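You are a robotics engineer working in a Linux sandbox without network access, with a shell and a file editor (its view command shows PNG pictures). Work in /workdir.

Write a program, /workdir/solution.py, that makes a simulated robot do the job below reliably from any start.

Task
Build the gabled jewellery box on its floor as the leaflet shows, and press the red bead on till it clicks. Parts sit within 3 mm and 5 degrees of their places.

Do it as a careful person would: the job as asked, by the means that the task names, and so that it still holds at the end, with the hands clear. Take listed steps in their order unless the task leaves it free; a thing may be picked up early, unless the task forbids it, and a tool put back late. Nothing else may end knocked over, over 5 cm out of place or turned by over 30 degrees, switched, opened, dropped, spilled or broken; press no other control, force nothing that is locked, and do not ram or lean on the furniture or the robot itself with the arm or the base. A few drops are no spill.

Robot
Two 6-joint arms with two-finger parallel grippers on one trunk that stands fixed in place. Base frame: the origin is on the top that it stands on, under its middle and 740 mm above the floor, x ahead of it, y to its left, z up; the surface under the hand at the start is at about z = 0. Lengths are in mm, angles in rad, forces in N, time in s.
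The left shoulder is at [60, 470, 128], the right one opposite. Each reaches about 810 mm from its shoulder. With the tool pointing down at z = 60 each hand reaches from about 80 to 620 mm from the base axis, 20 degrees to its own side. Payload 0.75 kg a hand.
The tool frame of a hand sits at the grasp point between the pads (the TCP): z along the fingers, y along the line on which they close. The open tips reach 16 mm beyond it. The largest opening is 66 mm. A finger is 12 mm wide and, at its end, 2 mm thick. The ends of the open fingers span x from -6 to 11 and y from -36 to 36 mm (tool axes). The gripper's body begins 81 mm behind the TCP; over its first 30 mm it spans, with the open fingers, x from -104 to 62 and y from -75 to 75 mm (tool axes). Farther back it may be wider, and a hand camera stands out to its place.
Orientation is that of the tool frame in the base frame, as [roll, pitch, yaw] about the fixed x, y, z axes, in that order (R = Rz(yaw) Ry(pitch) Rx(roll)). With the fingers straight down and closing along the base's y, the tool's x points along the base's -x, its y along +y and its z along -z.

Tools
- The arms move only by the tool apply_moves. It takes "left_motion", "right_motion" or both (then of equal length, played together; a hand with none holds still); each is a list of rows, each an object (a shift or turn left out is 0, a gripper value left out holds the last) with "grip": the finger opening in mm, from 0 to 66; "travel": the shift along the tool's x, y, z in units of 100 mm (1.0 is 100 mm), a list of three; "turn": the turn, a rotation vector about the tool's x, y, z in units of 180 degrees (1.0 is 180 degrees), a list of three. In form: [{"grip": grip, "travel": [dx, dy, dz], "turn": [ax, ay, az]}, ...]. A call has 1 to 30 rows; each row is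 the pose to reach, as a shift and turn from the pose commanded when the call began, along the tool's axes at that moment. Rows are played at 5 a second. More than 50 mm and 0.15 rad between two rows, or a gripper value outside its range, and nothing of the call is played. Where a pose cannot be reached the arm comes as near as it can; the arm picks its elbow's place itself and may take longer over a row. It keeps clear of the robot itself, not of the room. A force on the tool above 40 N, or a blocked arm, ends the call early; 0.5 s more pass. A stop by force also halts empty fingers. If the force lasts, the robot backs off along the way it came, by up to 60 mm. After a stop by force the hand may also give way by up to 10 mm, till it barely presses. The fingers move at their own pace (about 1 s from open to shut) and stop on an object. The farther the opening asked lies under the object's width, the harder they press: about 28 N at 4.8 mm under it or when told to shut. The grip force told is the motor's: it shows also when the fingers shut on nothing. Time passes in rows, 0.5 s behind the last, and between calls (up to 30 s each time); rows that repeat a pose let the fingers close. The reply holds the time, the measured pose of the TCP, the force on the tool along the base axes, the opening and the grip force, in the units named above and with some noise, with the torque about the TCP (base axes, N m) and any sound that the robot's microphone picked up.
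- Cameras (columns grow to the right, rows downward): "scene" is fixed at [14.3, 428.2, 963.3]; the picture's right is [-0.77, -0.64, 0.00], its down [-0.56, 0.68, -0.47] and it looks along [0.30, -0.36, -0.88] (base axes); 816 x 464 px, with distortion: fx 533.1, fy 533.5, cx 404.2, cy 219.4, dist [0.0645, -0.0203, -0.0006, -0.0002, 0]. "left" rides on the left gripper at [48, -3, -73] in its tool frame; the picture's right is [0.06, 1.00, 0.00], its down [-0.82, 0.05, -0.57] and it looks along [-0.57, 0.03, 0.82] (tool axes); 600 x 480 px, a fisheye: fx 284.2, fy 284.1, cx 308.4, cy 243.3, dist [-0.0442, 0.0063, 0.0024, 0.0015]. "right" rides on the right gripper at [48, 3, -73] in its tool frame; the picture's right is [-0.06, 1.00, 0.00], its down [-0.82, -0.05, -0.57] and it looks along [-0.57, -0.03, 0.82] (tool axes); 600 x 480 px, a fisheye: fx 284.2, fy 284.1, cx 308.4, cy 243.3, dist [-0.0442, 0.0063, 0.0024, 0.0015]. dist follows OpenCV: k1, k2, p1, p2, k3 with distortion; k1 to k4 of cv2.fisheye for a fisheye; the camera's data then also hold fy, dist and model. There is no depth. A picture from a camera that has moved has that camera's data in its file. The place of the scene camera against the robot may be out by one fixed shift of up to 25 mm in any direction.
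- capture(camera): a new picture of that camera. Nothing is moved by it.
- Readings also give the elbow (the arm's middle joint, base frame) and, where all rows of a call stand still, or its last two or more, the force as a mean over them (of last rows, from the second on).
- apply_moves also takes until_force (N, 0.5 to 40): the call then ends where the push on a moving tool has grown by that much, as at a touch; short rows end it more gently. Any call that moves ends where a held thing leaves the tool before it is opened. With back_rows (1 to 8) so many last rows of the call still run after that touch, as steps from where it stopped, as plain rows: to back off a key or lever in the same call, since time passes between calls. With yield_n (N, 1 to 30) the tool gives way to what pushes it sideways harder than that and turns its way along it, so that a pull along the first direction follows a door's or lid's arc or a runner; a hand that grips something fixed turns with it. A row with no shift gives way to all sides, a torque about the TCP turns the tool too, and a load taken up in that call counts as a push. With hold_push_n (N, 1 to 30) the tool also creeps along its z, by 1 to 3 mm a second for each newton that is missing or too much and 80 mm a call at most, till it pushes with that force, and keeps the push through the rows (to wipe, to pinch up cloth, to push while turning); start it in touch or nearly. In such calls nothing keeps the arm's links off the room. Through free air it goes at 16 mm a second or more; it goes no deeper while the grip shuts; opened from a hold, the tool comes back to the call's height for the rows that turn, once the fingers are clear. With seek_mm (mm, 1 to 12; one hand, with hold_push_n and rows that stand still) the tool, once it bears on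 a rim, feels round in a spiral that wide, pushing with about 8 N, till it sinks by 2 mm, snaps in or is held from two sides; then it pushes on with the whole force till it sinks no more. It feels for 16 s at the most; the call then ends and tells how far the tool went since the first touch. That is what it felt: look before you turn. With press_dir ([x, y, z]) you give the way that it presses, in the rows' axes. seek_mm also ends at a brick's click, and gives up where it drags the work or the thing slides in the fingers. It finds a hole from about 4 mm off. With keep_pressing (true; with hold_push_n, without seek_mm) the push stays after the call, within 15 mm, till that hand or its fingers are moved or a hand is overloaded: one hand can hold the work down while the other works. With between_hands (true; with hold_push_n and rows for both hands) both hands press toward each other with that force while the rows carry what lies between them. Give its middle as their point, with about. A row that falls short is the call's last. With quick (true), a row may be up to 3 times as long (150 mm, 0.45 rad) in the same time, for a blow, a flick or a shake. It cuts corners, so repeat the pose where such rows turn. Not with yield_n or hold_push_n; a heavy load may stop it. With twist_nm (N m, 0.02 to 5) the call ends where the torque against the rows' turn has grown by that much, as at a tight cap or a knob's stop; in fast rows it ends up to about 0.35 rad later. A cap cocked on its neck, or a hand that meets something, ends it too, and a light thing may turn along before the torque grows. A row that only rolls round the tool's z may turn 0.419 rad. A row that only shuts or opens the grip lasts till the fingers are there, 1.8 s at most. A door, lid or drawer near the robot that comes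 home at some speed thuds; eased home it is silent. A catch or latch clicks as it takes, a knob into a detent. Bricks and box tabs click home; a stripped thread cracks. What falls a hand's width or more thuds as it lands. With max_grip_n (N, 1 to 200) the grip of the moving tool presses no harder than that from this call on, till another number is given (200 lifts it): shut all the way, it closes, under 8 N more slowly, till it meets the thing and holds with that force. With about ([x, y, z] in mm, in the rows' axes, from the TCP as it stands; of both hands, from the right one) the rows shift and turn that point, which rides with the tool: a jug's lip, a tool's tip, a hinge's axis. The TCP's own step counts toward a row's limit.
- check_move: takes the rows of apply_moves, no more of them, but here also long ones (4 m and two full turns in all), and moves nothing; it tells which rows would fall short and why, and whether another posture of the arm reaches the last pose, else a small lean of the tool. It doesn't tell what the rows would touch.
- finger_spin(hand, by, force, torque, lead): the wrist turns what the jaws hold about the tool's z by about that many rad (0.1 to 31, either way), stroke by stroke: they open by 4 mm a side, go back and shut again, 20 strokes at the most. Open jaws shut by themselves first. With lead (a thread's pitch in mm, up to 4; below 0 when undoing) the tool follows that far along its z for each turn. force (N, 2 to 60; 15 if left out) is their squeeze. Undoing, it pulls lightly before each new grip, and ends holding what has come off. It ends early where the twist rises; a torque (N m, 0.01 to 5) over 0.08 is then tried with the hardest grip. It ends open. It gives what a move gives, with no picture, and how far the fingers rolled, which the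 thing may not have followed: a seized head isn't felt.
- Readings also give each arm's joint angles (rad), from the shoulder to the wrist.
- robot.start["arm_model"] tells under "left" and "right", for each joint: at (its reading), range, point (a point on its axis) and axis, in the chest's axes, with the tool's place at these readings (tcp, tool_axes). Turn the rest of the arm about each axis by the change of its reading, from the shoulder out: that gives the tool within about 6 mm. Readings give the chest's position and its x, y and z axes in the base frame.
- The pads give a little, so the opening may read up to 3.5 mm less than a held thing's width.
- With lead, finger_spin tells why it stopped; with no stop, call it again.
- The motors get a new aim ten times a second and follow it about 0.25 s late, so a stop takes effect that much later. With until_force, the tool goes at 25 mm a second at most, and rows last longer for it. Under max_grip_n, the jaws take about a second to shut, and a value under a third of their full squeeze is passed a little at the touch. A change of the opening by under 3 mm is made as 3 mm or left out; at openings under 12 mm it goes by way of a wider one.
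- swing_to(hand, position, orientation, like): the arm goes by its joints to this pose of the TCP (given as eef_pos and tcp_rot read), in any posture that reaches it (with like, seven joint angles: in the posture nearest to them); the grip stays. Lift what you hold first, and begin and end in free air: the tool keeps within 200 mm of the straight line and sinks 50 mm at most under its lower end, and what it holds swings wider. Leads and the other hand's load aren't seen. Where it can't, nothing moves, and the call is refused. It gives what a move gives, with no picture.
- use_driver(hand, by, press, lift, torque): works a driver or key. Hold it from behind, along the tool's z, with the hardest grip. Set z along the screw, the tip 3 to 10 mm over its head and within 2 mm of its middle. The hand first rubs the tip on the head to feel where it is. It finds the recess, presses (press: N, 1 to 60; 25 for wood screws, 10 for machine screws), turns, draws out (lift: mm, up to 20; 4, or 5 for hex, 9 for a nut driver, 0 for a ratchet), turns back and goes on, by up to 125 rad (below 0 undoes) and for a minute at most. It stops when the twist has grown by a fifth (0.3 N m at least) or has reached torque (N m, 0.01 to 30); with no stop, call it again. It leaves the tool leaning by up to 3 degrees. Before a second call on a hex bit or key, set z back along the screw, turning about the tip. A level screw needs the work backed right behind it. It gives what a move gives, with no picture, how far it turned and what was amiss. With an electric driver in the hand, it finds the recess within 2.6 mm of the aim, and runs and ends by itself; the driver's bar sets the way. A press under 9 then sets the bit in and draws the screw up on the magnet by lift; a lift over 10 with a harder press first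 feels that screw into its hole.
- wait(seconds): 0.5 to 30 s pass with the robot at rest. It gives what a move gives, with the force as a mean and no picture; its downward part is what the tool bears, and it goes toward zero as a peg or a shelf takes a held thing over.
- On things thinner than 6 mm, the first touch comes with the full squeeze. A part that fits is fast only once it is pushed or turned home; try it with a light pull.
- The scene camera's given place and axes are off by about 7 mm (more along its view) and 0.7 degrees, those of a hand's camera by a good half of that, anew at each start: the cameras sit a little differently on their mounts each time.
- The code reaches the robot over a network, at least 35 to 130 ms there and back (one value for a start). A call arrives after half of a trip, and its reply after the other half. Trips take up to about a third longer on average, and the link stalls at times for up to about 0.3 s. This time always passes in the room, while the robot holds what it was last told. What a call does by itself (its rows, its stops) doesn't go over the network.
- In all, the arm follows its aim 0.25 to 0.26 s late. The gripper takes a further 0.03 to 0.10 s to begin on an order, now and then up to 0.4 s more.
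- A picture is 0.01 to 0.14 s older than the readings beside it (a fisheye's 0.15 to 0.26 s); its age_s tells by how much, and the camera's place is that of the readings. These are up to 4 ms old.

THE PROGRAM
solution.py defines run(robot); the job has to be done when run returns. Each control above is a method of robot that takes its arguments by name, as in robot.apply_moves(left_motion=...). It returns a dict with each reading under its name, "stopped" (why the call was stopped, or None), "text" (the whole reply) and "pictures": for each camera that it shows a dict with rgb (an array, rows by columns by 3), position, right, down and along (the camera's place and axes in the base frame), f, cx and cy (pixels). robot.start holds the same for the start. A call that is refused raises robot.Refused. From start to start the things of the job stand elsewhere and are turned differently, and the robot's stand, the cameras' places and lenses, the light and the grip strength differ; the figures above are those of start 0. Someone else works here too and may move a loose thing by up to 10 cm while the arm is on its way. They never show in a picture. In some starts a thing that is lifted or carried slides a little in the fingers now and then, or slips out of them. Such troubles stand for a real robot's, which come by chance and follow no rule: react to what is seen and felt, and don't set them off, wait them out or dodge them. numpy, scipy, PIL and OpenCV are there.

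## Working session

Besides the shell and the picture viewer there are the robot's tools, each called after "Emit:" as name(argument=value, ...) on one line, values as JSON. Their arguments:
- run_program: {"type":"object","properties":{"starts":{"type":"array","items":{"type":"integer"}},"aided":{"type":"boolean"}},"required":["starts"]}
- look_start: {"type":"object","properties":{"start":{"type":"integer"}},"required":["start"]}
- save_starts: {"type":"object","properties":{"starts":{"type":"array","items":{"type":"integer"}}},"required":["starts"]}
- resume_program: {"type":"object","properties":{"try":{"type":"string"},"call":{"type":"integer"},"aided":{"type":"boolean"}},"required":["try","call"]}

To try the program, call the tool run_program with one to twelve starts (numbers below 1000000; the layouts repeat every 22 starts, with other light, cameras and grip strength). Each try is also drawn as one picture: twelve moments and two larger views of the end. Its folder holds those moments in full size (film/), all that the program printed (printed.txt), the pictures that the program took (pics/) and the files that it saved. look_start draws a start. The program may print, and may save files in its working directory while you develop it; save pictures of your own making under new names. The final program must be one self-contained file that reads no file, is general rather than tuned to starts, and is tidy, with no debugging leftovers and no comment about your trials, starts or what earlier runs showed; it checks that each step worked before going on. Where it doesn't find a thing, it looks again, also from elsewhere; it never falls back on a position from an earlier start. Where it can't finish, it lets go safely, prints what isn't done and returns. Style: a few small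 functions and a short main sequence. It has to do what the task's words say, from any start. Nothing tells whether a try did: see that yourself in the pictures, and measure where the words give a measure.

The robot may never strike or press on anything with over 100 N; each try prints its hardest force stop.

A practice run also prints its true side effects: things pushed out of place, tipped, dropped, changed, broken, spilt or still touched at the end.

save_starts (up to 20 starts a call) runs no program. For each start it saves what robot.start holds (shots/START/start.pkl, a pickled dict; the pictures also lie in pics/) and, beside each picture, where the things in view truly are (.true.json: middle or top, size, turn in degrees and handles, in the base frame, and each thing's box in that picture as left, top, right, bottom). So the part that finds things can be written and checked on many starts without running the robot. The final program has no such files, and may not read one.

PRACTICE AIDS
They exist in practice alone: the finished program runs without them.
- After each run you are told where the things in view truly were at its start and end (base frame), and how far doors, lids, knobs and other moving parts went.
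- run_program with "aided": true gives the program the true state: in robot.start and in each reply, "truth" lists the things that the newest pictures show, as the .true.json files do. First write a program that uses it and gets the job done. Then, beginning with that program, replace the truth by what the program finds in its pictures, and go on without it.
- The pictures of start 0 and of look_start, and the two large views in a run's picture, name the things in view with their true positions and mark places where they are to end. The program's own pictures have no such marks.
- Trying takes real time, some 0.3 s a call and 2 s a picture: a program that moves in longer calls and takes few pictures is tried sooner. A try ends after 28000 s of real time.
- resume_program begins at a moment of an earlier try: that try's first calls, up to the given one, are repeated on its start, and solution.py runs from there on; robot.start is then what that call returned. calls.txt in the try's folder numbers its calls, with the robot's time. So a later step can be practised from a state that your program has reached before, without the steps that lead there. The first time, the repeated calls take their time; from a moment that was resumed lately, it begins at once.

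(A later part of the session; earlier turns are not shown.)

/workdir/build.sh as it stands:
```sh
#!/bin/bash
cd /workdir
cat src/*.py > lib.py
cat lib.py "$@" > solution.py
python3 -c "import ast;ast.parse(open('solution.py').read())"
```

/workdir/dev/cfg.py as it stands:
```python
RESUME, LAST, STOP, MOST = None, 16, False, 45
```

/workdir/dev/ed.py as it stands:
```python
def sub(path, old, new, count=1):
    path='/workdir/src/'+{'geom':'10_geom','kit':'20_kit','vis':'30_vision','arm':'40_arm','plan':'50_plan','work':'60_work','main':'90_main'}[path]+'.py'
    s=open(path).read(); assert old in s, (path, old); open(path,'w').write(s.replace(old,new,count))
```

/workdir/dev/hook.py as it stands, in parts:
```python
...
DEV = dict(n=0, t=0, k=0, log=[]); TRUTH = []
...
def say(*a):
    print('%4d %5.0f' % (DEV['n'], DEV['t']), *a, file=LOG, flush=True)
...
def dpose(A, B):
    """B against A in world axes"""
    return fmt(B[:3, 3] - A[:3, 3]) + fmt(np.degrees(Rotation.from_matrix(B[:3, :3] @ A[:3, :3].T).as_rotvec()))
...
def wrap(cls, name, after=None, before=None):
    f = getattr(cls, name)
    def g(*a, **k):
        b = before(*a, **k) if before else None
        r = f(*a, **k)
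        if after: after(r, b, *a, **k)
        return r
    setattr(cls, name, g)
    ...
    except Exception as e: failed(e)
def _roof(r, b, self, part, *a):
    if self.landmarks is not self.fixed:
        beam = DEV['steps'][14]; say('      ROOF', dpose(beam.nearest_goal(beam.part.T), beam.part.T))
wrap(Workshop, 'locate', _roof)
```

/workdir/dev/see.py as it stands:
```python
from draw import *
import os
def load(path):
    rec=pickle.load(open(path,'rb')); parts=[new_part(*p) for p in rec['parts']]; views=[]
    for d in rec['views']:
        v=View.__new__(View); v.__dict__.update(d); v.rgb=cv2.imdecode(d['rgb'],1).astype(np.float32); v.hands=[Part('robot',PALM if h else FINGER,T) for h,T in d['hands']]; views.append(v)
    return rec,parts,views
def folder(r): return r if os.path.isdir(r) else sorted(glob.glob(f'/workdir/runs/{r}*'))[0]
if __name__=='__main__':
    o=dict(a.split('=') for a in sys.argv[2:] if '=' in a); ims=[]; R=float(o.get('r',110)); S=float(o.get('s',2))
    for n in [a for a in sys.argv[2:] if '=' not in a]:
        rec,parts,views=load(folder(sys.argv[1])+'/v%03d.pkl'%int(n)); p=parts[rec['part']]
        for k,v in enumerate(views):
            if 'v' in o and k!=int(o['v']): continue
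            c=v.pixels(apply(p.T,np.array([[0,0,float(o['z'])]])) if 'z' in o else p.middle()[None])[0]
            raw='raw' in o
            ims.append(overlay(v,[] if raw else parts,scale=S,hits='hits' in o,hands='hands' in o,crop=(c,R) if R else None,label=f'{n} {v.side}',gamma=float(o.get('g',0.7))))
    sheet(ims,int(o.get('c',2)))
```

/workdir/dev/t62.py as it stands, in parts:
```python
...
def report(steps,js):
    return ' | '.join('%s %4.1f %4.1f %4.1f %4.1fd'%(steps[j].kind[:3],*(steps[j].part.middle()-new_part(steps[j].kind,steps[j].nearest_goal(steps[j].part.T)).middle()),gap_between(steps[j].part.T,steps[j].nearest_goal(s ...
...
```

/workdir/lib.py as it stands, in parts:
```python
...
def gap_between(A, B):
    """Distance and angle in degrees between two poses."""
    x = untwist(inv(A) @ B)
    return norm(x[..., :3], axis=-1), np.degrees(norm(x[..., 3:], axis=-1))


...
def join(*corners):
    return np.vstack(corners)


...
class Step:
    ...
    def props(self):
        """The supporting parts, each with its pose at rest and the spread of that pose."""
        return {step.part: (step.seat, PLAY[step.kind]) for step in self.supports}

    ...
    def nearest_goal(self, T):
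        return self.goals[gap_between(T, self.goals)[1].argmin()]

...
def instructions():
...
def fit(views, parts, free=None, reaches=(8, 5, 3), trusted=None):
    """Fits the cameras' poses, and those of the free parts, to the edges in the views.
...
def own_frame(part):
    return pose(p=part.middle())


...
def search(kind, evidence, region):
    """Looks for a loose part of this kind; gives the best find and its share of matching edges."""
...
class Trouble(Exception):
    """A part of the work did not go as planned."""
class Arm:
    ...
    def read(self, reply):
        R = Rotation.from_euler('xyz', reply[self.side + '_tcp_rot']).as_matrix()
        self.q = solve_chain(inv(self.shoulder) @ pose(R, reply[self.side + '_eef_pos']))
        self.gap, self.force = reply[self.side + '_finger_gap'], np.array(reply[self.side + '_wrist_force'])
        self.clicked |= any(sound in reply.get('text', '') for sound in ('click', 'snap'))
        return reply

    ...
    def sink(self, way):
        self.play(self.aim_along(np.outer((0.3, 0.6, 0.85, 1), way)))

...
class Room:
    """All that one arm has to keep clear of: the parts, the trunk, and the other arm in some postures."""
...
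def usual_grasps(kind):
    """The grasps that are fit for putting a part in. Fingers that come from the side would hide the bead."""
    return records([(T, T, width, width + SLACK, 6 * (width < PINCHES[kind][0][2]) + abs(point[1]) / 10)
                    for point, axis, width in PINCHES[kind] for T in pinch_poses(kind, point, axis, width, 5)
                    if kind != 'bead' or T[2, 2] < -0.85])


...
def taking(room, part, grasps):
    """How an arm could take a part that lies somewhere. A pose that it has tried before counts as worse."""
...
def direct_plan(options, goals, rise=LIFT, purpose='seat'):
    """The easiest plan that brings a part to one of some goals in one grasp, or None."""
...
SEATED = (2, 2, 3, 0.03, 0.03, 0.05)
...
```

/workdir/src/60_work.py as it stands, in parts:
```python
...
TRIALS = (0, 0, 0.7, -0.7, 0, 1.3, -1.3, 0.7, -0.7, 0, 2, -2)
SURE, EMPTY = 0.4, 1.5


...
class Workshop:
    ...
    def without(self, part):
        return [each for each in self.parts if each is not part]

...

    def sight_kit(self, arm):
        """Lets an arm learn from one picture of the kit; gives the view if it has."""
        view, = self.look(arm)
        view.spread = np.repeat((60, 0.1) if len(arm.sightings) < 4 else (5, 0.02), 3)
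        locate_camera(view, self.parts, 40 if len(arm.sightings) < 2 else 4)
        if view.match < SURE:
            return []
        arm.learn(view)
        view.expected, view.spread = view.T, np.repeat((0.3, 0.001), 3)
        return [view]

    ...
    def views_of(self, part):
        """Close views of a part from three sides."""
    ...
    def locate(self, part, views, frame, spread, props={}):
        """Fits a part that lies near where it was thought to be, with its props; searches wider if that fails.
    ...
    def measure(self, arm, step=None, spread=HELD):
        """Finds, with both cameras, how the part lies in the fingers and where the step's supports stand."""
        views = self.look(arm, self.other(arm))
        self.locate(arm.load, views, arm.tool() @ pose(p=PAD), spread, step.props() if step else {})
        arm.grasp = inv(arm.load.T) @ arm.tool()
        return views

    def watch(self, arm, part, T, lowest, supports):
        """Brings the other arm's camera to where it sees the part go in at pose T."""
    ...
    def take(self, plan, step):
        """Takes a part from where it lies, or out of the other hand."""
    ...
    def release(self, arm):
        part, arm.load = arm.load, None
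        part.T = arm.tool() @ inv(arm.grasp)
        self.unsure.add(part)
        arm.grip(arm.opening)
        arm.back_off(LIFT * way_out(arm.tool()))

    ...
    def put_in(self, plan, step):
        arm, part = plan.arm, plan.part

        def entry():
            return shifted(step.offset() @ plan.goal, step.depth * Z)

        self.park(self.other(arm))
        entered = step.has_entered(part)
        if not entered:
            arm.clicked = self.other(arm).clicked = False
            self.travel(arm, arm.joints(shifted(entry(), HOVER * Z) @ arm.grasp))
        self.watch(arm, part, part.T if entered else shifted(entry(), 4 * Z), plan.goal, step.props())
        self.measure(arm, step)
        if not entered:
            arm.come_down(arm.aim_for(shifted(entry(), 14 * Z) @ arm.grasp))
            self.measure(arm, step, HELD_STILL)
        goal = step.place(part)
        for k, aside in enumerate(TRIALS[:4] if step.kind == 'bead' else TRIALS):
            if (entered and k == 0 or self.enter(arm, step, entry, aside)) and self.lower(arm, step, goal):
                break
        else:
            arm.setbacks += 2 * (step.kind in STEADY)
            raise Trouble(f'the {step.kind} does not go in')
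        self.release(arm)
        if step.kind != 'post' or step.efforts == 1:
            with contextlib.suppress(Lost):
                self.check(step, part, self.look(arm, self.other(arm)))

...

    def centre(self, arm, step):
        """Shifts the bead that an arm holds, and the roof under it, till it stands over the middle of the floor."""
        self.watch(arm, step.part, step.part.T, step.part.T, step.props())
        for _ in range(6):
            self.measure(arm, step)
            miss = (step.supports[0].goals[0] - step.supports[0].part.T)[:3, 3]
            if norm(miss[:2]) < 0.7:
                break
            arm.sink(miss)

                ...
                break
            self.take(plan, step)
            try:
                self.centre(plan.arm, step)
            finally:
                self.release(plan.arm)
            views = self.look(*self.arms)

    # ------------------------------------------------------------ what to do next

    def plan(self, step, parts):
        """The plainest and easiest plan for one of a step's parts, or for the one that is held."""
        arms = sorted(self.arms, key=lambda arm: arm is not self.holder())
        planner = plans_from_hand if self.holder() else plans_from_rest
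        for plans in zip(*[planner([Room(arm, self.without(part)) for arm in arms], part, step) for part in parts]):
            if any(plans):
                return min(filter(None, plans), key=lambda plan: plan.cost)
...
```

View /workdir/my/a.png

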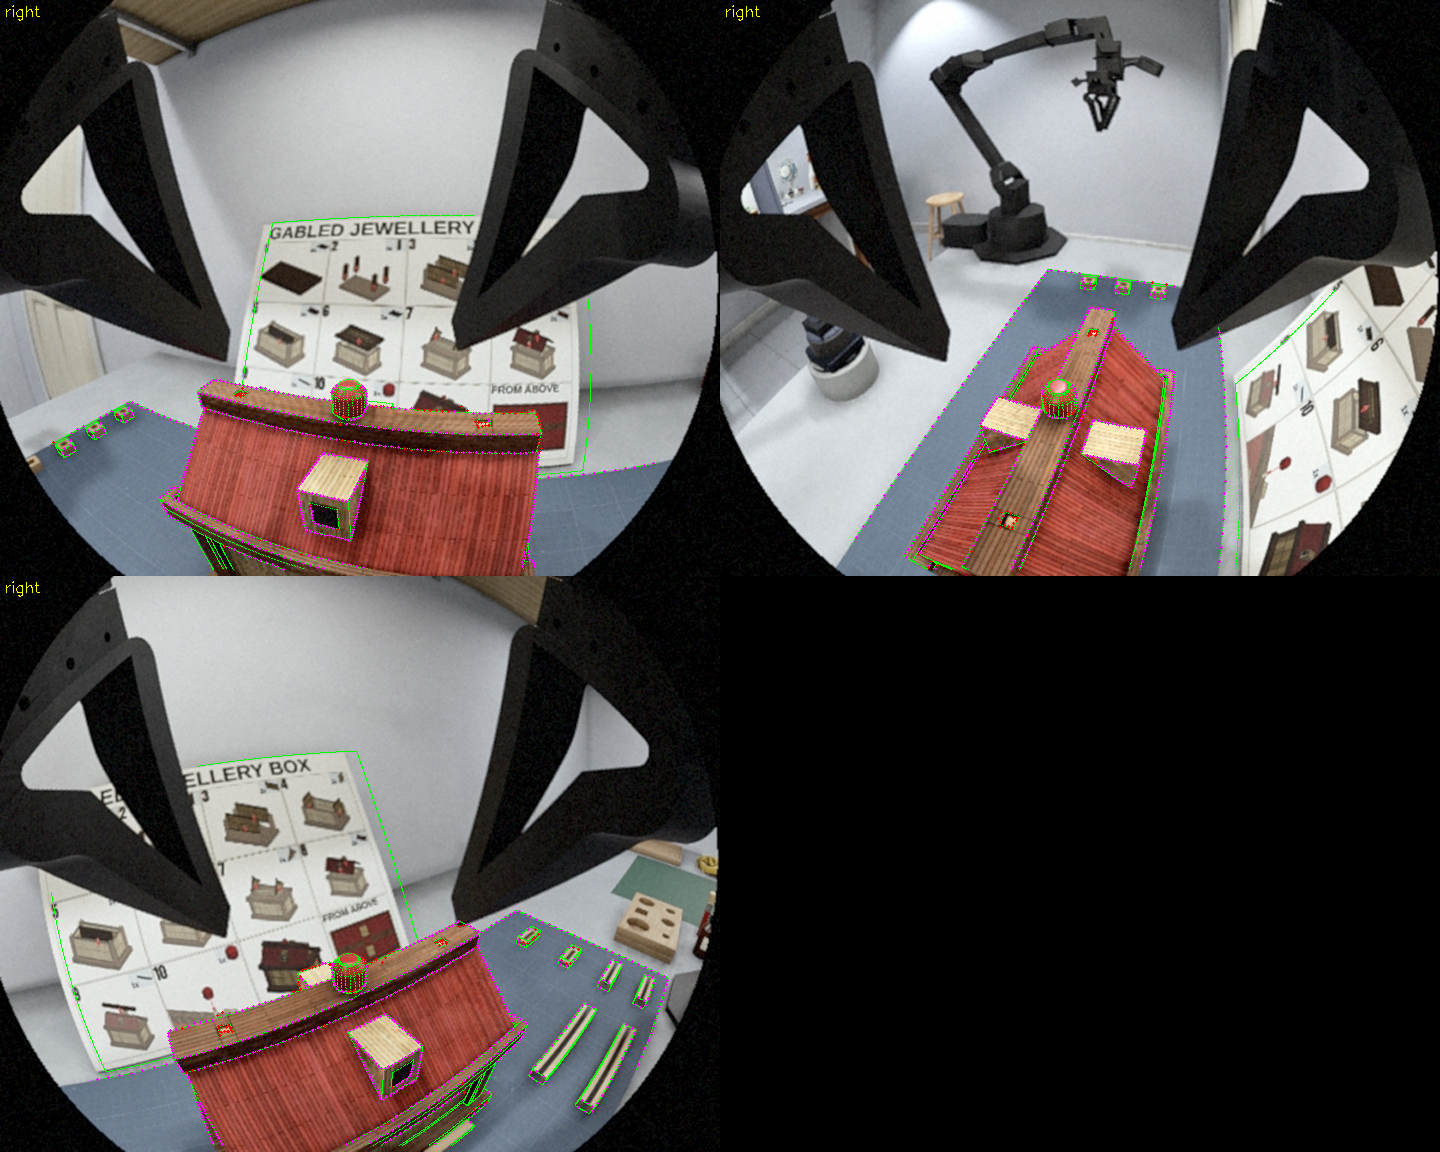

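```bash
cd /workdir && cat > dev/t63.py <<'E'
import re,glob,sys
import numpy as np
for K in map(int,sys.argv[2:]):
  A=[]
  for f in sorted(glob.glob('/workdir/runs/%s_*/log.txt'%sys.argv[1])):
    L=open(f).read().split('\n'); k=-1; ls=[]
    for l in L:
        m=re.search(r' STEP (\d+)',l)
        if m: k=int(m.group(1))
        if k==K: ls.append(l)
    plan=[l for l in ls if 'PLAN seat' in l]
    if not plan: continue
    p=re.search(r' (left|right) .*-> \[.*\] (az\S+ t\d+)',plan[-1])
    offs=[tuple(map(float,re.search(r'OFF \[([^\]]*)\]',l).group(1).split())) for l in ls if 'OFF [' in l]
    if len(offs)<4: continue
    A.append(offs[-4:])
    print(f.split('/')[-2],K,p.group(1)[0],'%-10s'%p.group(2),'n%2d'%len(offs),' '.join('(%4.1f %4.1f %4.1f)'%o for o in offs[-4:]))
  print('mean',np.mean(A,0).round(1).tolist(),'sd',np.std(A,0).round(1).tolist())
E
python3 dev/t63.py "04[789]" 9 12 13
```

```text
047_start33 9 l az-90 t50  n 8 ( 0.2 -0.4  3.5) ( 0.4 -0.2 -6.0) ( 0.1 -0.2 -7.0) ( 0.3 -0.5 -7.2)
047_start35 9 l az-90 t45  n 7 (-0.1 -0.0  5.0) (-0.9  0.3 -5.7) (-0.8 -0.2 -7.5) (-0.6 -0.4 -7.8)
047_start36 9 l az-90 t45  n 7 (-0.9 -0.8  4.4) (-1.5 -0.0 -4.6) (-0.9 -0.8 -7.6) (-0.3 -0.9 -7.7)
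047_start37 9 l az-90 t40  n 7 (-0.7  0.7  2.7) (-1.1  0.1 -4.7) (-1.3 -0.5 -7.5) (-0.7 -0.4 -7.6)
047_start38 9 l az-90 t35  n 7 ( 0.0  0.6  4.4) (-0.5  0.5 -2.5) (-1.8  0.8 -7.1) (-0.4  0.4 -7.5)
047_start39 9 l az-90 t40  n 7 (-0.1  0.8  2.9) (-0.2  0.2 -3.9) (-0.5 -0.2 -7.5) (-0.5 -0.1 -7.6)
047_start40 9 l az-90 t50  n18 (-0.1  0.6  4.6) (-0.8  0.6 -6.5) (-0.3 -0.0 -7.5) (-0.5 -0.0 -7.5)
047_start41 9 l az-90 t50  n 7 (-0.2  0.2  3.1) (-0.0 -0.2 -4.8) ( 0.1 -0.6 -7.7) (-0.3 -0.8 -7.6)
048_start44 9 l az-90 t50  n 8 ( 0.4  0.5  4.0) ( 0.3  0.3 -4.9) ( 0.5 -0.5 -7.2) ( 0.6 -0.6 -7.4)
048_start45 9 l az-90 t40  n 7 (-0.3 -0.1  4.1) (-1.0 -0.0 -6.6) (-1.0 -0.4 -7.5) (-0.4 -0.4 -7.7)
048_start48 9 l az-90 t50  n 8 (-0.7 -0.2  3.6) (-0.8 -0.5 -5.5) (-1.2 -0.6 -7.3) (-0.5 -0.4 -7.6)
048_start52 9 l az-90 t50  n 7 (-0.2 -0.7  4.9) (-0.2 -1.2 -4.0) (-0.4 -1.2 -7.1) (-0.5 -1.0 -7.3)
048_start56 9 l az-90 t50  n 7 (-0.5 -0.2  2.7) (-0.9 -0.3 -4.6) (-1.1 -0.7 -7.5) (-0.7 -0.8 -7.5)
049_start33 9 l az-90 t50  n 8 ( 0.6  0.4  3.4) ( 0.6  0.3 -4.6) ( 0.5 -0.1 -7.7) ( 0.5 -0.3 -7.7)
049_start37 9 l az-90 t45  n 7 ( 0.1  0.1  3.5) (-0.7  0.3 -5.4) (-0.5 -0.3 -8.1) ( 0.1 -0.7 -7.9)
049_start44 9 l az-90 t50  n 7 (-0.1  0.0  4.1) (-0.2  0.1 -5.3) ( 0.2 -0.7 -7.4) ( 0.1 -0.5 -7.6)
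mean [[-0.2, 0.1, 3.8], [-0.5, 0.0, -5.0], [-0.5, -0.4, -7.4], [-0.2, -0.5, -7.6]] sd [[0.4, 0.5, 0.7], [0.6, 0.4, 1.0], [0.7, 0.4, 0.3], [0.4, 0.3, 0.2]]
047_start33 12 r az-0 t10   n 7 ( 0.2 -0.9  6.9) (-0.1  0.1  3.8) ( 0.1 -0.7 -7.1) ( 0.1 -0.4 -7.2)
047_start35 12 r az-0 t10   n 7 ( 0.0 -0.7  5.7) (-0.3 -1.2 -4.8) (-0.1 -0.9 -6.8) ( 0.1 -0.2 -7.5)
047_start36 12 r az-0 t10   n 7 ( 0.6  0.3  4.9) ( 0.4  0.1 -5.8) ( 0.4  0.2 -7.3) ( 0.4 -0.2 -7.5)
047_start37 12 r az-0 t10   n 5 (-1.4  0.3 25.7) (-0.4  0.4  4.2) (-0.2 -0.3 -6.8) ( 0.1 -0.4 -7.3)
047_start38 12 r az-0 t0    n 7 ( 0.4 -0.9  4.2) ( 0.5 -0.9 -4.8) ( 0.5 -1.0 -7.4) ( 0.4 -0.8 -7.6)
047_start39 12 r az180 t10  n 6 (-0.2  0.6  2.3) (-0.4  0.2 -5.0) (-0.1  0.2 -7.1) ( 0.4 -0.2 -7.7)
047_start40 12 r az-0 t10   n 8 (-0.0 -1.2 -3.9) ( 0.3 -0.7 -6.3) ( 0.4 -0.5 -7.3) ( 0.2 -0.8 -7.3)
047_start41 12 r az180 t5   n10 ( 0.2 -0.2 -4.7) ( 0.1 -0.6 -6.5) ( 0.1 -0.2 -7.1) ( 0.3 -1.0 -7.5)
048_start44 12 r az-0 t10   n 7 ( 0.0 -0.4  3.4) ( 0.2 -0.3 -4.5) ( 0.3 -0.2 -7.0) ( 0.2 -0.3 -7.3)
048_start45 12 r az-0 t10   n 8 (-0.5 -0.9 -4.5) (-0.1 -0.4 -6.5) ( 0.3 -0.3 -7.2) ( 0.1 -0.2 -7.6)
048_start48 12 r az-0 t10   n 9 (-0.1 -0.7  5.5) ( 0.0 -0.9 -6.6) ( 0.2 -0.9 -7.2) ( 0.3 -0.9 -7.3)
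048_start52 12 r az-0 t10   n 9 ( 0.0 -1.1 -6.6) ( 0.2 -1.0 -6.4) (-0.2  0.2 -7.0) (-0.2  0.2 -7.3)
048_start56 12 r az-0 t10   n 7 (-0.9 -1.2  1.8) (-0.7 -1.2 -4.0) (-0.1 -0.6 -7.0) ( 0.4  0.0 -7.5)
049_start33 12 r az-0 t10   n11 (-0.1 -0.7  5.0) ( 0.2 -0.0 -3.8) ( 0.3 -0.3 -7.4) ( 0.3 -0.1 -7.3)
049_start37 12 r az-0 t10   n 8 (-0.7 -0.9 -5.0) (-0.2 -0.5 -5.9) ( 0.3 -1.1 -7.3) ( 0.3 -1.0 -7.4)
049_start44 12 r az-0 t10   n 7 (-0.3 -0.6  3.9) (-0.2 -0.4 -3.4) ( 0.2 -0.0 -7.2) ( 0.2  0.0 -7.3)
mean [[-0.2, -0.6, 2.8], [-0.0, -0.5, -4.1], [0.2, -0.4, -7.1], [0.2, -0.4, -7.4]] sd [[0.5, 0.5, 7.4], [0.3, 0.5, 3.2], [0.2, 0.4, 0.2], [0.2, 0.4, 0.1]]
047_start33 13 l az0 t50    n 6 (-0.3  0.7  3.1) (-0.4  0.0 -3.6) (-0.8  0.1 -7.3) (-0.6  0.1 -7.3)
047_start35 13 l az0 t50    n 7 ( 0.3 -0.2  5.7) (-0.1  0.4 -6.0) (-0.5  0.3 -6.9) (-0.3  0.5 -7.7)
047_start36 13 l az0 t50    n 8 (-0.9 -0.4 -6.0) (-0.9 -0.8 -6.4) (-0.9 -0.8 -7.3) (-0.6 -0.7 -7.6)
047_start37 13 l az0 t50    n 6 (-0.4  0.9  2.9) (-0.5  0.6 -4.5) (-0.5 -0.1 -6.8) (-0.7 -0.1 -7.5)
047_start38 13 l az0 t50    n 6 (-0.8 -0.1  2.7) (-0.7 -0.5 -4.7) (-1.0 -0.5 -7.2) (-0.6 -0.5 -7.5)
047_start39 13 l az0 t45    n 6 (-0.1  1.3  5.8) (-0.3  1.1 -6.0) (-0.5  0.1 -7.0) (-0.6 -0.0 -7.7)
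047_start40 13 l az0 t50    n 6 ( 0.6 -0.4  5.6) ( 0.2 -0.6 -5.0) (-0.5 -0.4 -7.5) (-0.5 -0.4 -7.5)
047_start41 13 l az0 t45    n 6 (-0.0  0.7  4.1) (-0.3  0.5 -6.5) (-0.3  0.5 -6.9) (-0.5  0.3 -7.7)
048_start44 13 l az0 t50    n 7 ( 0.5  0.8  3.8) ( 0.8  0.8 -6.0) (-0.6  0.7 -7.5) (-0.4  0.3 -7.7)
048_start45 13 l az0 t55    n 6 (-0.1  0.5  3.3) (-0.4  0.2 -4.0) (-0.5 -0.1 -7.5) (-0.1 -0.2 -7.8)
048_start48 13 l az0 t75    n 7 ( 0.0  0.8  1.5) ( 0.2  0.1 -3.4) (-0.8 -0.6 -7.4) (-0.4 -0.8 -7.6)
048_start52 13 r az0 t55    n 6 ( 0.3 -0.4  3.7) ( 0.7  0.2 -5.1) (-0.1  0.5 -7.2) ( 0.0  0.2 -7.7)
048_start56 13 r az0 t70    n 6 (-0.3 -0.8  2.4) (-0.3 -1.2 -4.4) (-0.2 -0.4 -7.2) (-0.3  0.1 -7.6)
049_start33 13 l az0 t50    n 6 ( 0.3  0.6  3.8) ( 0.0  0.7 -5.8) (-0.1  0.1 -7.1) (-0.7  0.1 -7.5)
049_start37 13 l az0 t50    n 7 (-0.7 -0.1  3.4) (-0.6 -0.3 -4.9) (-0.9 -0.8 -7.3) (-0.8 -0.5 -7.5)
049_start44 13 l az0 t50    n 6 ( 0.2  0.4  5.8) ( 0.2 -0.5  5.1) (-0.2  0.3 -7.1) (-0.5  0.1 -7.5)
mean [[-0.1, 0.3, 3.2], [-0.1, 0.0, -4.5], [-0.5, -0.1, -7.2], [-0.5, -0.1, -7.6]] sd [[0.4, 0.6, 2.7], [0.5, 0.6, 2.6], [0.3, 0.5, 0.2], [0.2, 0.4, 0.1]]
```

```bash
cd /workdir/dev && grep ROOF ../runs/049_*/log.txt; export OMP_NUM_THREADS=1; cat > t64.py <<'E'
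"""roof parts against the board alone, in the records of a hook run from the panels on"""
from t62 import *
from see import load
import re
for run in sys.argv[1:]:
    print(run); k=-1; last={}
    for l in open(folder(run)+'/log.txt'):
        m=re.search(r' STEP (\d+)',l)
        if m: k=int(m.group(1))
        m=re.search(r' v(\d+) .*OFF',l)
        if m and k>=9 and l.count('/')>2: last[k]=int(m.group(1))
    for k,n in last.items():
        rec,parts,views=load(folder(run)+'/v%03d.pkl'%n); steps=instructions(); js=[j for j in (9,12,13,14) if j<=k]
        for j in js: steps[j].part=min((p for p in parts if p.kind==steps[j].kind),key=lambda p:norm((p.T-steps[j].goals[0])[:3,3]))
        for v in views: v.spread=np.repeat((1,.004),3)
        for _ in range(2): q=fit(views,parts,{steps[j].part:(own_frame(steps[j].part),SEATED) for j in js},(5,3,3),parts[:2])
        print('  ',k,len(views),report(steps,js))
E
python3 t64.py 049_start33 049_start37 049_start44
```

```text
../runs/049_start33/log.txt:1065  1311       ROOF [1.3 -0.6 0.3][0.0 -1.3 0.4]
../runs/049_start37/log.txt: 997  1362       ROOF [-0.6 -1.0 0.3][0.0 2.4 0.1]
../runs/049_start44/log.txt:1024  1356       ROOF [0.4 0.0 0.2][-0.1 -0.9 0.1]
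049_start33
   9 2 fra  0.5 -0.2  0.3  0.2d
   10 2 fra -0.2 -0.2  0.6  0.3d
   11 2 fra  0.1  0.2  0.1  0.4d
   12 2 fra  1.0  0.7  0.3  0.4d | pan  1.3  0.8  0.6  0.7d
   13 2 fra  0.9  0.4  0.9  0.5d | pan  1.4  0.6  0.9  0.6d | pan  0.1  0.3  0.8  0.5d
   14 2 fra  0.7  0.3  0.1  0.4d | pan  1.4  0.3  0.5  0.4d | pan  0.1 -0.1  0.8  0.6d | bea  0.5 -1.1  0.2  0.8d
   15 3 fra  0.5  0.3  0.2  0.6d | pan  1.2  0.5  0.5  1.0d | pan -0.3  0.0  0.4  0.3d | bea  0.4 -1.7  0.2  0.5d
   16 3 fra  0.7  0.2  0.7  0.5d | pan  1.5  1.0  0.6  1.4d | pan  0.2  0.3  0.6  0.4d | bea  1.1 -0.6  0.4  1.4d
049_start37
   9 2 fra  0.2 -0.5  0.2  0.1d
   10 2 fra  0.4 -0.6  0.5  0.4d
   11 2 fra  0.6 -0.6  0.8  0.4d
   12 2 fra  1.0 -0.6  0.3  0.4d | pan  1.2 -1.4  0.8  0.7d
   13 2 fra  0.9 -1.0  0.6  0.3d | pan  0.8 -1.8  0.7  0.2d | pan  0.1 -1.6  0.8  0.3d
   14 2 fra  0.2 -0.8  0.5  0.2d | pan  0.9 -1.3  0.6  0.5d | pan -0.4 -1.9  0.5  0.3d | bea  0.1 -1.2  0.3  1.2d
   15 3 fra -0.2 -1.0  0.4  0.2d | pan  0.3 -1.6  0.3  0.7d | pan -1.0 -2.0  0.6  0.4d | bea -1.1 -2.2  0.3  2.0d
   16 3 fra -0.2 -0.9  0.7  0.3d | pan  0.2 -1.6  0.6  0.3d | pan -1.0 -1.8  0.7  0.5d | bea -0.2 -1.1  0.4  2.6d
049_start44
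   9 2 fra  0.0 -0.5  0.4  0.3d
   10 2 fra  0.1 -0.9  0.3  0.2d
   11 2 fra  0.6 -0.6  0.6  0.2d
   12 2 fra  0.9 -0.7  0.3  0.3d | pan  1.0 -0.5  0.9  0.5d
   13 2 fra  0.9 -1.2  0.5  0.4d | pan  1.0 -1.0  0.7  0.3d | pan  0.4 -1.3  0.8  0.7d
   14 2 fra  0.7 -0.5  0.1  0.2d | pan  1.3 -0.4  0.7  0.9d | pan -0.1 -0.7  0.4  0.5d | bea  0.7 -0.7  0.1  0.5d
   15 3 fra  0.5 -0.9  0.9  0.4d | pan  1.4 -0.4  0.4  0.8d | pan -0.1 -0.9  0.6  0.4d | bea -0.3 -0.3  0.4  0.2d
   16 3 fra  0.6 -0.7  0.4  0.2d | pan  1.5 -0.3  0.6  1.3d | pan -0.1 -0.6  0.4  0.3d | bea  0.1 -0.0  0.2  0.9d
```

```bash
cd /workdir/dev && cat > e1.py <<'E'
from ed import sub
sub('work', "SURE, EMPTY = 0.4, 1.5\n", "CENTRED = {'frame': X + Y, 'panel': Y, 'beam': X + Y + Z}\nSURE, EMPTY = 0.4, 1.5\n")
sub('work', '''    def sight_kit(self, arm):
''', '''    @contextlib.contextmanager
    def judging_by_the_board(self):
        """Leaves out the built parts as landmarks, since they may all have shifted together."""
        self.landmarks = self.parts[:2]
        try:
            yield
        finally:
            self.landmarks = self.fixed

    def sight_kit(self, arm):
''')
sub('work', """            raise Trouble(f'the {step.kind} does not go in')
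        self.release(arm)
""", """            raise Trouble(f'the {step.kind} does not go in')
        if step.kind in CENTRED:
            self.centre(arm, step, part, plan.goal)
        self.release(arm)
""")
old=open('/workdir/src/60_work.py').read()
a=old.index("    def centre(self"); b=old.index("    # ------------------------------------------------------------ what to do next")
new='''    def centre(self, arm, step, part, goal):
        """Nudges a seated part that moves with the hand toward its goal, so that the joints' play does not add up."""
        with self.judging_by_the_board(), contextlib.suppress(Lost):
            for _ in range(5):
                self.measure(arm, step)
                miss = (goal - part.T)[:3, 3] * CENTRED[part.kind]
                if not 0.6 < norm(miss[:2]) < 5:
                    break
                arm.sink(miss)

    def is_true(self, step):
        """Whether the beam under the bead lies level over the middle of the floor."""
        beam, = step.supports
        with self.judging_by_the_board():
            self.locate(step.part, self.views_of(step.part), own_frame(step.part), SEATED, step.props())
        distance, degrees = gap_between(beam.part.T, beam.nearest_goal(beam.part.T))
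        return distance < 1.6 and degrees < 3.5

    def true_up(self, step):
        """Pressing can shift the roof within its play; if it has, this takes it by the bead and brings it back."""
        bead, beam = step.part, step.supports[0]
        for _ in range(3):
            if self.is_true(step):
                return
            options = [taking(Room(arm, self.without(bead)), bead, usual_grasps('bead')) for arm in self.arms]
            if plan := direct_plan(options, bead.T[None]):
                self.take(plan, step)
                try:
                    self.watch(plan.arm, bead, bead.T, bead.T, step.props())
                    self.centre(plan.arm, step, beam.part, beam.goals[0])
                finally:
                    self.release(plan.arm)

'''
open('/workdir/src/60_work.py','w').write(old[:a]+new+old[b:])
h=open('hook.py').read(); a=h.index('def _roof(')
open('hook.py','w').write(h[:a]+'''def _roof(r, b, self, part, *a):
    if self.landmarks is not self.fixed:
        s = DEV['steps'][14] if part.kind == 'bead' else DEV['step']; T = (s.part if part.kind == 'bead' else part).T
        say('      ROOF', s.kind, dpose(s.nearest_goal(T), T))
wrap(Workshop, 'locate', _roof)
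''')
E
python3 e1.py && cd .. && ./build.sh dev/cfg.py dev/hook.py && awk 'length>120{print FILENAME":"FNR": "$0}' src/*.py; cd dev; export OMP_NUM_THREADS=1; timeout 550 python3 mock.py 0 1 2>&1 | tail -3
```

```text
FAILED 87 Enough()
```

Emit:
run_program(starts=[47,49,21,37])

```text
start 47: the program ran to its end; ended at 1456 s after 1089 calls; force stops 0; side effects: none; picture: runs/051_start47/film.png
truly, at the start (base frame, mm): grooved post middle [434.0, 312.0, 60.0], turned -90.0 degrees; grooved post middle [376.0, 312.0, 60.0], turned -90.0 degrees; grooved post middle [318.0, 312.0, 60.0], turned -90.0 degrees; grooved post middle [260.0, 312.0, 60.0], turned -90.0 degrees; long wall middle [264.0, -275.0, 50.0], turned -90.0 degrees; short wall middle [264.0, -422.0, 50.0], turned -90.0 degrees; long wall middle [206.0, -275.0, 50.0], turned -90.0 degrees; short wall middle [206.0, -422.0, 50.0], turned -90.0 degrees; ring insert middle [384.0, -286.0, 38.0], turned 25.0 degrees; eaves frame middle [412.0, 170.0, 24.0], turned -90.0 degrees; pointed gable middle [334.0, -422.0, 45.0], turned -90.0 degrees; pointed gable middle [409.0, -422.0, 45.0], turned -90.0 degrees; roof panel middle [303.0, 170.0, 25.0], turned -90.0 degrees; roof panel middle [148.0, 235.0, 22.0], turned 10.0 degrees; ridge beam middle [173.0, -29.0, 22.0], turned 167.0 degrees; ridge bead middle [133.0, 68.0, 8.0], turned 86.0 degrees
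truly, at the end (base frame, mm): grooved post middle [380.0, 10.0, 64.0], turned 0.0 degrees; grooved post middle [298.0, 10.0, 64.0], turned 90.0 degrees; grooved post middle [298.0, -150.0, 64.0], turned -180.0 degrees; short wall middle [338.0, 11.0, 66.0], turned 0.0 degrees; long wall middle [298.0, -70.0, 66.0], turned -90.0 degrees; short wall middle [339.0, -150.0, 66.0], turned 0.0 degrees; eaves frame middle [339.0, -70.0, 116.0], turned -90.0 degrees; pointed gable middle [339.0, -132.0, 137.0], turned 180.0 degrees; roof panel middle [374.0, -70.0, 143.0], turned 90.0 degrees; roof panel middle [305.0, -70.0, 143.0], turned -90.0 degrees; ridge beam middle [340.0, -70.0, 170.0], turned 90.0 degrees; ridge bead middle [339.0, -70.0, 179.0], turned 22.0 degrees; beech block middle [234.0, -645.0, 14.0], turned -90.0 degrees; stain bottle middle [114.0, -632.0, 39.0], turned -90.0 degrees; wax brush middle [119.0, -712.0, 45.0], turned -90.0 degrees; burnisher middle [39.0, -632.0, 39.0], turned -90.0 degrees
The box is built and its bead is pressed on.
calls 1089 1456.1

start 49: the program ran to its end; ended at 1475 s after 1155 calls; force stops 0; side effects: none; picture: runs/051_start49/film.png
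truly, at the start (base frame, mm): grooved post middle [434.0, 312.0, 60.0], turned -90.0 degrees; grooved post middle [376.0, 312.0, 60.0], turned -90.0 degrees; grooved post middle [318.0, 312.0, 60.0], turned -90.0 degrees; grooved post middle [260.0, 312.0, 60.0], turned -90.0 degrees; long wall middle [264.0, -275.0, 50.0], turned -90.0 degrees; short wall middle [264.0, -422.0, 50.0], turned -90.0 degrees; long wall middle [206.0, -275.0, 50.0], turned -90.0 degrees; short wall middle [206.0, -422.0, 50.0], turned -90.0 degrees; ring insert middle [394.0, -281.0, 38.0], turned 28.0 degrees; eaves frame middle [412.0, 170.0, 24.0], turned -90.0 degrees; pointed gable middle [334.0, -422.0, 45.0], turned -90.0 degrees; pointed gable middle [409.0, -422.0, 45.0], turned -90.0 degrees; roof panel middle [303.0, 170.0, 25.0], turned -90.0 degrees; roof panel middle [154.0, 212.0, 22.0], turned -118.0 degrees; ridge beam middle [186.0, -6.0, 23.0], turned -29.0 degrees; ridge bead middle [219.0, 339.0, 20.0], turned -80.0 degrees
truly, at the end (base frame, mm): grooved post middle [381.0, 10.0, 64.0], turned 0.0 degrees; grooved post middle [299.0, 10.0, 64.0], turned 90.0 degrees; grooved post middle [297.0, -150.0, 64.0], turned 180.0 degrees; grooved post middle [380.0, -150.0, 64.0], turned -90.0 degrees; short wall middle [339.0, 10.0, 66.0], turned 0.0 degrees; long wall middle [297.0, -71.0, 66.0], turned -90.0 degrees; short wall middle [338.0, -150.0, 66.0], turned 180.0 degrees; eaves frame middle [339.0, -70.0, 116.0], turned -90.0 degrees; pointed gable middle [339.0, -132.0, 137.0], turned 180.0 degrees; roof panel middle [374.0, -70.0, 143.0], turned 90.0 degrees; roof panel middle [305.0, -69.0, 143.0], turned -90.0 degrees; ridge beam middle [340.0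, -71.0, 170.0], turned -90.0 degrees; ridge bead middle [340.0, -71.0, 179.0], turned -49.0 degrees; beech block middle [234.0, -645.0, 14.0], turned -90.0 degrees; stain bottle middle [114.0, -632.0, 39.0], turned -90.0 degrees; wax brush middle [119.0, -712.0, 45.0], turned -90.0 degrees
short wall: stopped (right hand): the held thing left the tool; the commanded pose is now the measured one
The box is built and its bead is pressed on.
calls 1154 1474.5

start 21: the program ran to its end; ended at 1410 s after 1115 calls; force stops 0; side effects: none; picture: runs/051_start21/film.png
truly, at the start (base frame, mm): grooved post middle [434.0, 312.0, 60.0], turned -90.0 degrees; grooved post middle [376.0, 312.0, 60.0], turned -90.0 degrees; grooved post middle [318.0, 312.0, 60.0], turned -90.0 degrees; grooved post middle [260.0, 312.0, 60.0], turned -90.0 degrees; long wall middle [264.0, -275.0, 50.0], turned -90.0 degrees; short wall middle [264.0, -422.0, 50.0], turned -90.0 degrees; long wall middle [206.0, -275.0, 50.0], turned -90.0 degrees; short wall middle [206.0, -422.0, 50.0], turned -90.0 degrees; ring insert middle [401.0, -289.0, 38.0], turned -2.0 degrees; eaves frame middle [412.0, 170.0, 24.0], turned -90.0 degrees; pointed gable middle [334.0, -422.0, 45.0], turned -90.0 degrees; pointed gable middle [409.0, -422.0, 45.0], turned -90.0 degrees; roof panel middle [303.0, 170.0, 25.0], turned -90.0 degrees; roof panel middle [166.0, 150.0, 24.0], turned 47.0 degrees; ridge beam middle [113.0, -255.0, 11.0], turned 62.0 degrees; ridge bead middle [163.0, 273.0, 8.0], turned 167.0 degrees
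truly, at the end (base frame, mm): grooved post middle [299.0, 11.0, 64.0], turned 90.0 degrees; grooved post middle [297.0, -150.0, 64.0], turned 180.0 degrees; grooved post middle [380.0, -151.0, 64.0], turned -90.0 degrees; long wall middle [298.0, -71.0, 66.0], turned -91.0 degrees; short wall middle [338.0, -150.0, 66.0], turned 0.0 degrees; eaves frame middle [339.0, -70.0, 116.0], turned -90.0 degrees; pointed gable middle [339.0, -132.0, 137.0], turned 0.0 degrees; pointed gable middle [340.0, -9.0, 137.0], turned -1.0 degrees; roof panel middle [374.0, -70.0, 143.0], turned 90.0 degrees; roof panel middle [304.0, -70.0, 143.0], turned -90.0 degrees; ridge beam middle [339.0, -70.0, 170.0], turned 90.0 degrees; ridge bead middle [338.0, -70.0, 179.0], turned 107.0 degrees; beech block middle [234.0, -645.0, 14.0], turned -90.0 degrees; stain bottle middle [114.0, -632.0, 39.0], turned -90.0 degrees; wax brush middle [119.0, -712.0, 45.0], turned -90.0 degrees; burnisher middle [39.0, -632.0, 39.0], turned -90.0 degrees
bead: the left arm cannot swing on: it found no way there; nothing moved
The box is built and its bead is pressed on.
calls 1101 1410.4

start 37: the program ran to its end; ended at 1413 s after 1052 calls; force stops 0; side effects: none; picture: runs/051_start37/film.png
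truly, at the start (base frame, mm): grooved post middle [434.0, 312.0, 60.0], turned -90.0 degrees; grooved post middle [376.0, 312.0, 60.0], turned -90.0 degrees; grooved post middle [318.0, 312.0, 60.0], turned -90.0 degrees; grooved post middle [260.0, 312.0, 60.0], turned -90.0 degrees; long wall middle [264.0, -275.0, 50.0], turned -90.0 degrees; short wall middle [264.0, -422.0, 50.0], turned -90.0 degrees; long wall middle [206.0, -275.0, 50.0], turned -90.0 degrees; short wall middle [206.0, -422.0, 50.0], turned -90.0 degrees; ring insert middle [357.0, -236.0, 38.0], turned 176.0 degrees; eaves frame middle [412.0, 170.0, 24.0], turned -90.0 degrees; pointed gable middle [334.0, -422.0, 45.0], turned -90.0 degrees; pointed gable middle [409.0, -422.0, 45.0], turned -90.0 degrees; roof panel middle [303.0, 170.0, 25.0], turned -90.0 degrees; roof panel middle [114.0, 273.0, 13.0], turned -89.0 degrees; ridge beam middle [161.0, 63.0, 19.0], turned 108.0 degrees; ridge bead middle [245.0, 182.0, 20.0], turned -18.0 degrees
truly, at the end (base frame, mm): grooved post middle [380.0, 10.0, 64.0], turned 0.0 degrees; grooved post middle [298.0, 10.0, 64.0], turned 90.0 degrees; grooved post middle [298.0, -150.0, 64.0], turned -180.0 degrees; short wall middle [338.0, 10.0, 66.0], turned 180.0 degrees; long wall middle [297.0, -70.0, 66.0], turned -90.0 degrees; short wall middle [338.0, -150.0, 66.0], turned 0.0 degrees; eaves frame middle [338.0, -70.0, 116.0], turned -90.0 degrees; pointed gable middle [338.0, -133.0, 137.0], turned 180.0 degrees; pointed gable middle [339.0, -8.0, 137.0], turned 180.0 degrees; roof panel middle [373.0, -70.0, 143.0], turned 90.0 degrees; roof panel middle [304.0, -70.0, 143.0], turned -90.0 degrees; ridge beam middle [338.0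, -71.0, 170.0], turned 90.0 degrees; ridge bead middle [337.0, -71.0, 179.0], turned -78.0 degrees; beech block middle [234.0, -645.0, 14.0], turned -90.0 degrees; stain bottle middle [114.0, -632.0, 39.0], turned -90.0 degrees; wax brush middle [119.0, -712.0, 45.0], turned -90.0 degrees
The box is built and its bead is pressed on.
calls 1052 1412.8
```

```bash
cd /workdir; for s in 47 49 21 37; do echo == $s; grep -h ROOF runs/051_start$s/log.txt | awk '{$1="";$2="";$3=""; print}' | tr -s ' ' | tr '\n' ';' | cut -c1-900; echo; done; SKIP="grip|shift|slide|sink" W=170 dev/lg 051_start37 15 16 | tail -28; SKIP="grip|shift|slide|sink|bear" W=200 dev/lg 051_start21 15 15 | head -24
```

```text
== 47
 frame [-0.3 -0.4 0.4][0.2 0.1 0.3]; panel [0.1 -0.1 0.8][0.0 -0.2 0.0]; panel [-0.9 0.1 0.4][0.1 -0.5 -0.2]; beam [-0.4 -1.3 0.6][-0.2 -0.4 -0.3]; beam [-0.2 -1.3 0.6][-0.2 -0.3 -0.3]; beam [-0.2 -1.2 0.8][-0.2 -0.3 -0.3]; beam [-0.0 -0.8 1.0][-0.2 -0.3 -0.3]; beam [0.1 -0.5 1.2][-0.1 -0.2 -0.3]; beam [0.8 0.0 0.4][0.0 -0.8 -0.1];

== 49
 frame [-0.5 -0.1 0.4][0.1 0.1 -0.2]; panel [0.6 -0.0 0.8][0.1 0.0 0.2]; panel [-0.7 0.1 0.4][-0.1 -0.4 0.2]; beam [-0.2 -1.7 0.3][-0.0 -0.7 -0.5]; beam [-0.4 -1.8 0.4][0.0 -0.9 -0.5]; beam [-0.3 -1.6 0.4][-0.0 -0.9 -0.5]; beam [0.1 -0.9 0.4][0.1 -0.9 -0.4]; beam [0.6 0.1 0.4][0.1 -0.8 -0.4]; beam [0.4 -1.7 0.4][0.0 -1.1 -0.2]; beam [0.6 -1.5 0.2][0.1 -0.2 -0.1]; beam [0.6 -1.4 0.2][0.1 -0.2 -0.1]; beam [0.7 -1.3 0.2][0.1 -0.2 -0.1]; beam [0.6 -1.2 0.2][0.1 -0.0 -0.1]; beam [0.8 -0.9 0.2][0.1 0.0 -0.1]; beam [1.1 -1.1 0.3][0.0 -0.5 -0.2];

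== 21
 frame [-0.9 -1.3 0.2][0.1 0.2 -0.1]; frame [-0.9 -1.2 0.2][0.0 0.2 -0.2]; frame [-1.0 -1.1 0.1][-0.0 0.2 -0.2]; frame [-1.0 -1.0 0.3][-0.0 0.2 -0.2]; frame [-1.1 -0.6 0.2][0.1 0.2 -0.3]; panel [0.4 -0.2 0.5][0.1 -0.8 0.0]; panel [-1.4 -0.6 0.5][0.1 -0.9 -0.5]; panel [-1.4 -0.8 0.5][0.1 -1.0 -0.5]; panel [-1.3 -1.0 0.4][0.1 -0.9 -0.6]; panel [-1.5 -0.6 0.5][0.1 -1.0 -0.7]; panel [-1.5 -0.6 0.5][0.1 -1.0 -0.7]; beam [0.1 -1.3 0.6][-0.0 0.3 -0.1]; beam [0.4 -1.1 0.5][0.0 0.3 -0.1]; beam [0.6 -0.8 0.7][0.1 0.3 -0.1]; beam [0.4 -0.4 0.6][0.2 0.2 -0.1]; beam [0.3 -0.5 0.5][-0.0 -1.7 -0.3];

== 37
 frame [-0.2 0.3 0.0][0.0 0.2 -0.1]; panel [0.3 -1.0 0.7][0.0 -0.5 0.2]; panel [0.2 -1.3 0.9][-0.0 -0.4 0.2]; panel [0.3 -1.1 1.3][0.0 -0.4 0.2]; panel [0.5 -0.7 1.9][0.1 -0.3 0.2]; panel [0.6 -0.1 1.7][0.1 -0.4 0.2]; panel [-0.3 -0.2 0.6][-0.0 -0.3 -0.2]; beam [-1.0 -1.1 0.5][0.1 0.1 -0.0]; beam [-1.3 -1.0 0.5][0.0 -0.1 -0.0]; beam [-1.5 -0.9 0.4][-0.1 0.0 -0.2]; beam [-1.6 -0.6 0.3][-0.0 0.1 -0.4]; beam [-1.5 -0.3 0.2][-0.0 0.3 -0.3]; beam [-0.6 -0.3 0.3][-0.0 -2.5 -0.1];

955 STEP 15 bead
968 v179 INSPECT q0.78 [-93.9 252.1 20.2] up [-0.00 0.00 1.00] gain [695] cpu 328
968 PLAN seat bead left from [-94 252 20] az-0 t30 pad [0 0 12]  -> [0 0 180] az-60 t30 cost 1.25 cpu 328
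972 v180 q0.84 d0.1/0.1  0.86/0.9
979 watch [-175 -144 290] az40 t55
982 v181 q0.67 d0.7/0.5 [1.4 1.5 29.1][0.4 0.3 0.3] 0.80/0.3 0.84/0.9
986 v182 q0.82 d0.3/0.0 [4.1 -1.1 9.0][0.6 0.1 -0.3] 0.79/0.8 0.85/0.9
990 v183 q0.54 d0.4/0.0 [-0.6 -0.3 5.0][1.0 0.4 -0.4] 0.78/0.8 0.85/0.9
994 v184 q0.72 d0.1/0.0 [0.6 -0.4 4.5][0.1 0.1 0.3] 0.79/0.8 0.84/1.0
998 v185 q0.44 d0.4/0.3 [-0.4 0.9 -5.4][0.4 0.2 0.2] 0.68/0.7 0.83/1.0
1002 v186 q0.41 d0.3/0.0 [-0.6 0.9 -8.1][0.1 0.1 0.2] 0.68/0.7 0.85/1.1
1007 v187 q0.84 d0.4/0.1 [-0.0 -0.2 -8.9][0.0 -0.1 0.0] 0.80/0.3 0.86/0.8
1019 v188 q0.85 d0.4/0.2 [-0.1 0.0 -9.4][-0.2 -0.0 0.1] 0.84/1.0 0.83/1.1 0.76/0.8
1019 PLAN press bead right from [-0 -0 180] az44 t10 pad [0 -1 24]  -> [-0 -0 180] az44 t10 cost 0.43 cpu 340
1023 v189 q0.88 d0.1/0.1 [-0.2 0.1 -9.4][-0.1 -0.1 0.1] 0.80/1.3
1027 bear 3 F [-0 -0 -2] moved [-0.1 -0.2 0.3][0.2 -0.0 0.0] gap 0.0 False
1029 bear 6 F [2 2 6] moved [-0.3 0.6 -0.6][0.3 -0.0 -0.0] gap 0.0 False
1031 bear 10 F [1 2 9] moved [-0.2 -0.4 -0.4][-0.1 0.1 -0.0] gap 0.0 False
1033 bear 14 F [-2 -1 11] moved [-0.3 0.1 -0.4][-0.0 0.1 -0.0] gap 0.0 False
1034 >> apply_moves None right joints allow a turn about the tool's z of: [2.793, -3.142] | heard: snap
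1035 bear 18 F [-1 -0 17] moved [-0.1 0.1 -1.2][-0.1 0.0 0.2] gap 0.0 True
1037 bear 6.0 F [-2 -3 7] moved [-0.1 -0.1 0.4][-0.2 0.2 -0.0] gap 0.0 True
1039 bear 1 F [1 -0 4] moved [-0.1 0.2 0.5][0.0 0.0 0.0] gap 0.0 True
1040 STEP 16 end
1051 v190 q0.99 d0.9/0.2 [0.5 -0.2 -10.1][-0.2 -0.1 0.2] 0.81/0.4 0.84/0.6 0.77/0.3
1051 ROOF beam [-0.6 -0.3 0.3][-0.0 -2.5 -0.1]
999 STEP 15 bead
1005 REFUSED swing_to it found no way there; nothing moved
1006 REFUSED swing_to it found no way there; nothing moved
1006 REFUSED swing_to it found no way there; nothing moved
1008 REFUSED swing_to it found no way there; nothing moved
1008 REFUSED swing_to it found no way there; nothing moved
1009 REFUSED swing_to it found no way there; nothing moved
1010 REFUSED swing_to it found no way there; nothing moved
1011 REFUSED swing_to it found no way there; nothing moved
1012 REFUSED swing_to it found no way there; nothing moved
1012 REFUSED swing_to it found no way there; nothing moved
1012 REFUSED swing_to it found no way there; nothing moved
1012 REFUSED swing_to it found no way there; nothing moved
1012 TROUBLE Trouble('the left arm cannot swing on: it found no way there; nothing moved') swing <- swing <- swing <- swing <- swing <- swing <- swing <- swing <- swing <- swing <- swing <- travel <- 
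1023 v190 INSPECT q0.74 [-176.0 343.5 8.3] up [0.01 -0.00 1.00] gain [946] cpu 327
1023 PLAN seat bead left from [-176 343 8] az-0 t30 pad [0 0 12]  -> [0 0 180] az-60 t30 cost 1.66 cpu 328
1027 v191 q0.86 d0.2/0.1  0.76/0.4
1035 watch [-177 -142 285] az40 t55
1038 v192 q0.73 d0.4/0.2 [0.8 0.9 28.7][-0.1 0.1 0.4] 0.86/1.1 0.82/0.9
1042 v193 q0.78 d0.3/0.0 [3.5 -0.5 10.5][0.3 0.1 -0.2] 0.84/1.2 0.85/0.7
1046 v194 q0.59 d0.3/0.0 [0.3 0.3 4.6][0.8 0.3 -0.3] 0.84/0.8 0.84/0.8
1050 v195 q0.33 d0.2/0.1 [-0.0 0.2 -6.9][1.0 0.3 -0.5] 0.77/1.3 0.82/0.7
1054 v196 q0.38 d0.9/0.2 [0.2 0.1 -8.7][0.5 0.1 -0.5] 0.74/1.2 0.83/0.6
1059 v197 q0.72 d0.3/0.0 [0.1 -0.5 -9.3][0.0 -0.0 0.0] 0.84/1.3 0.85/0.7
```

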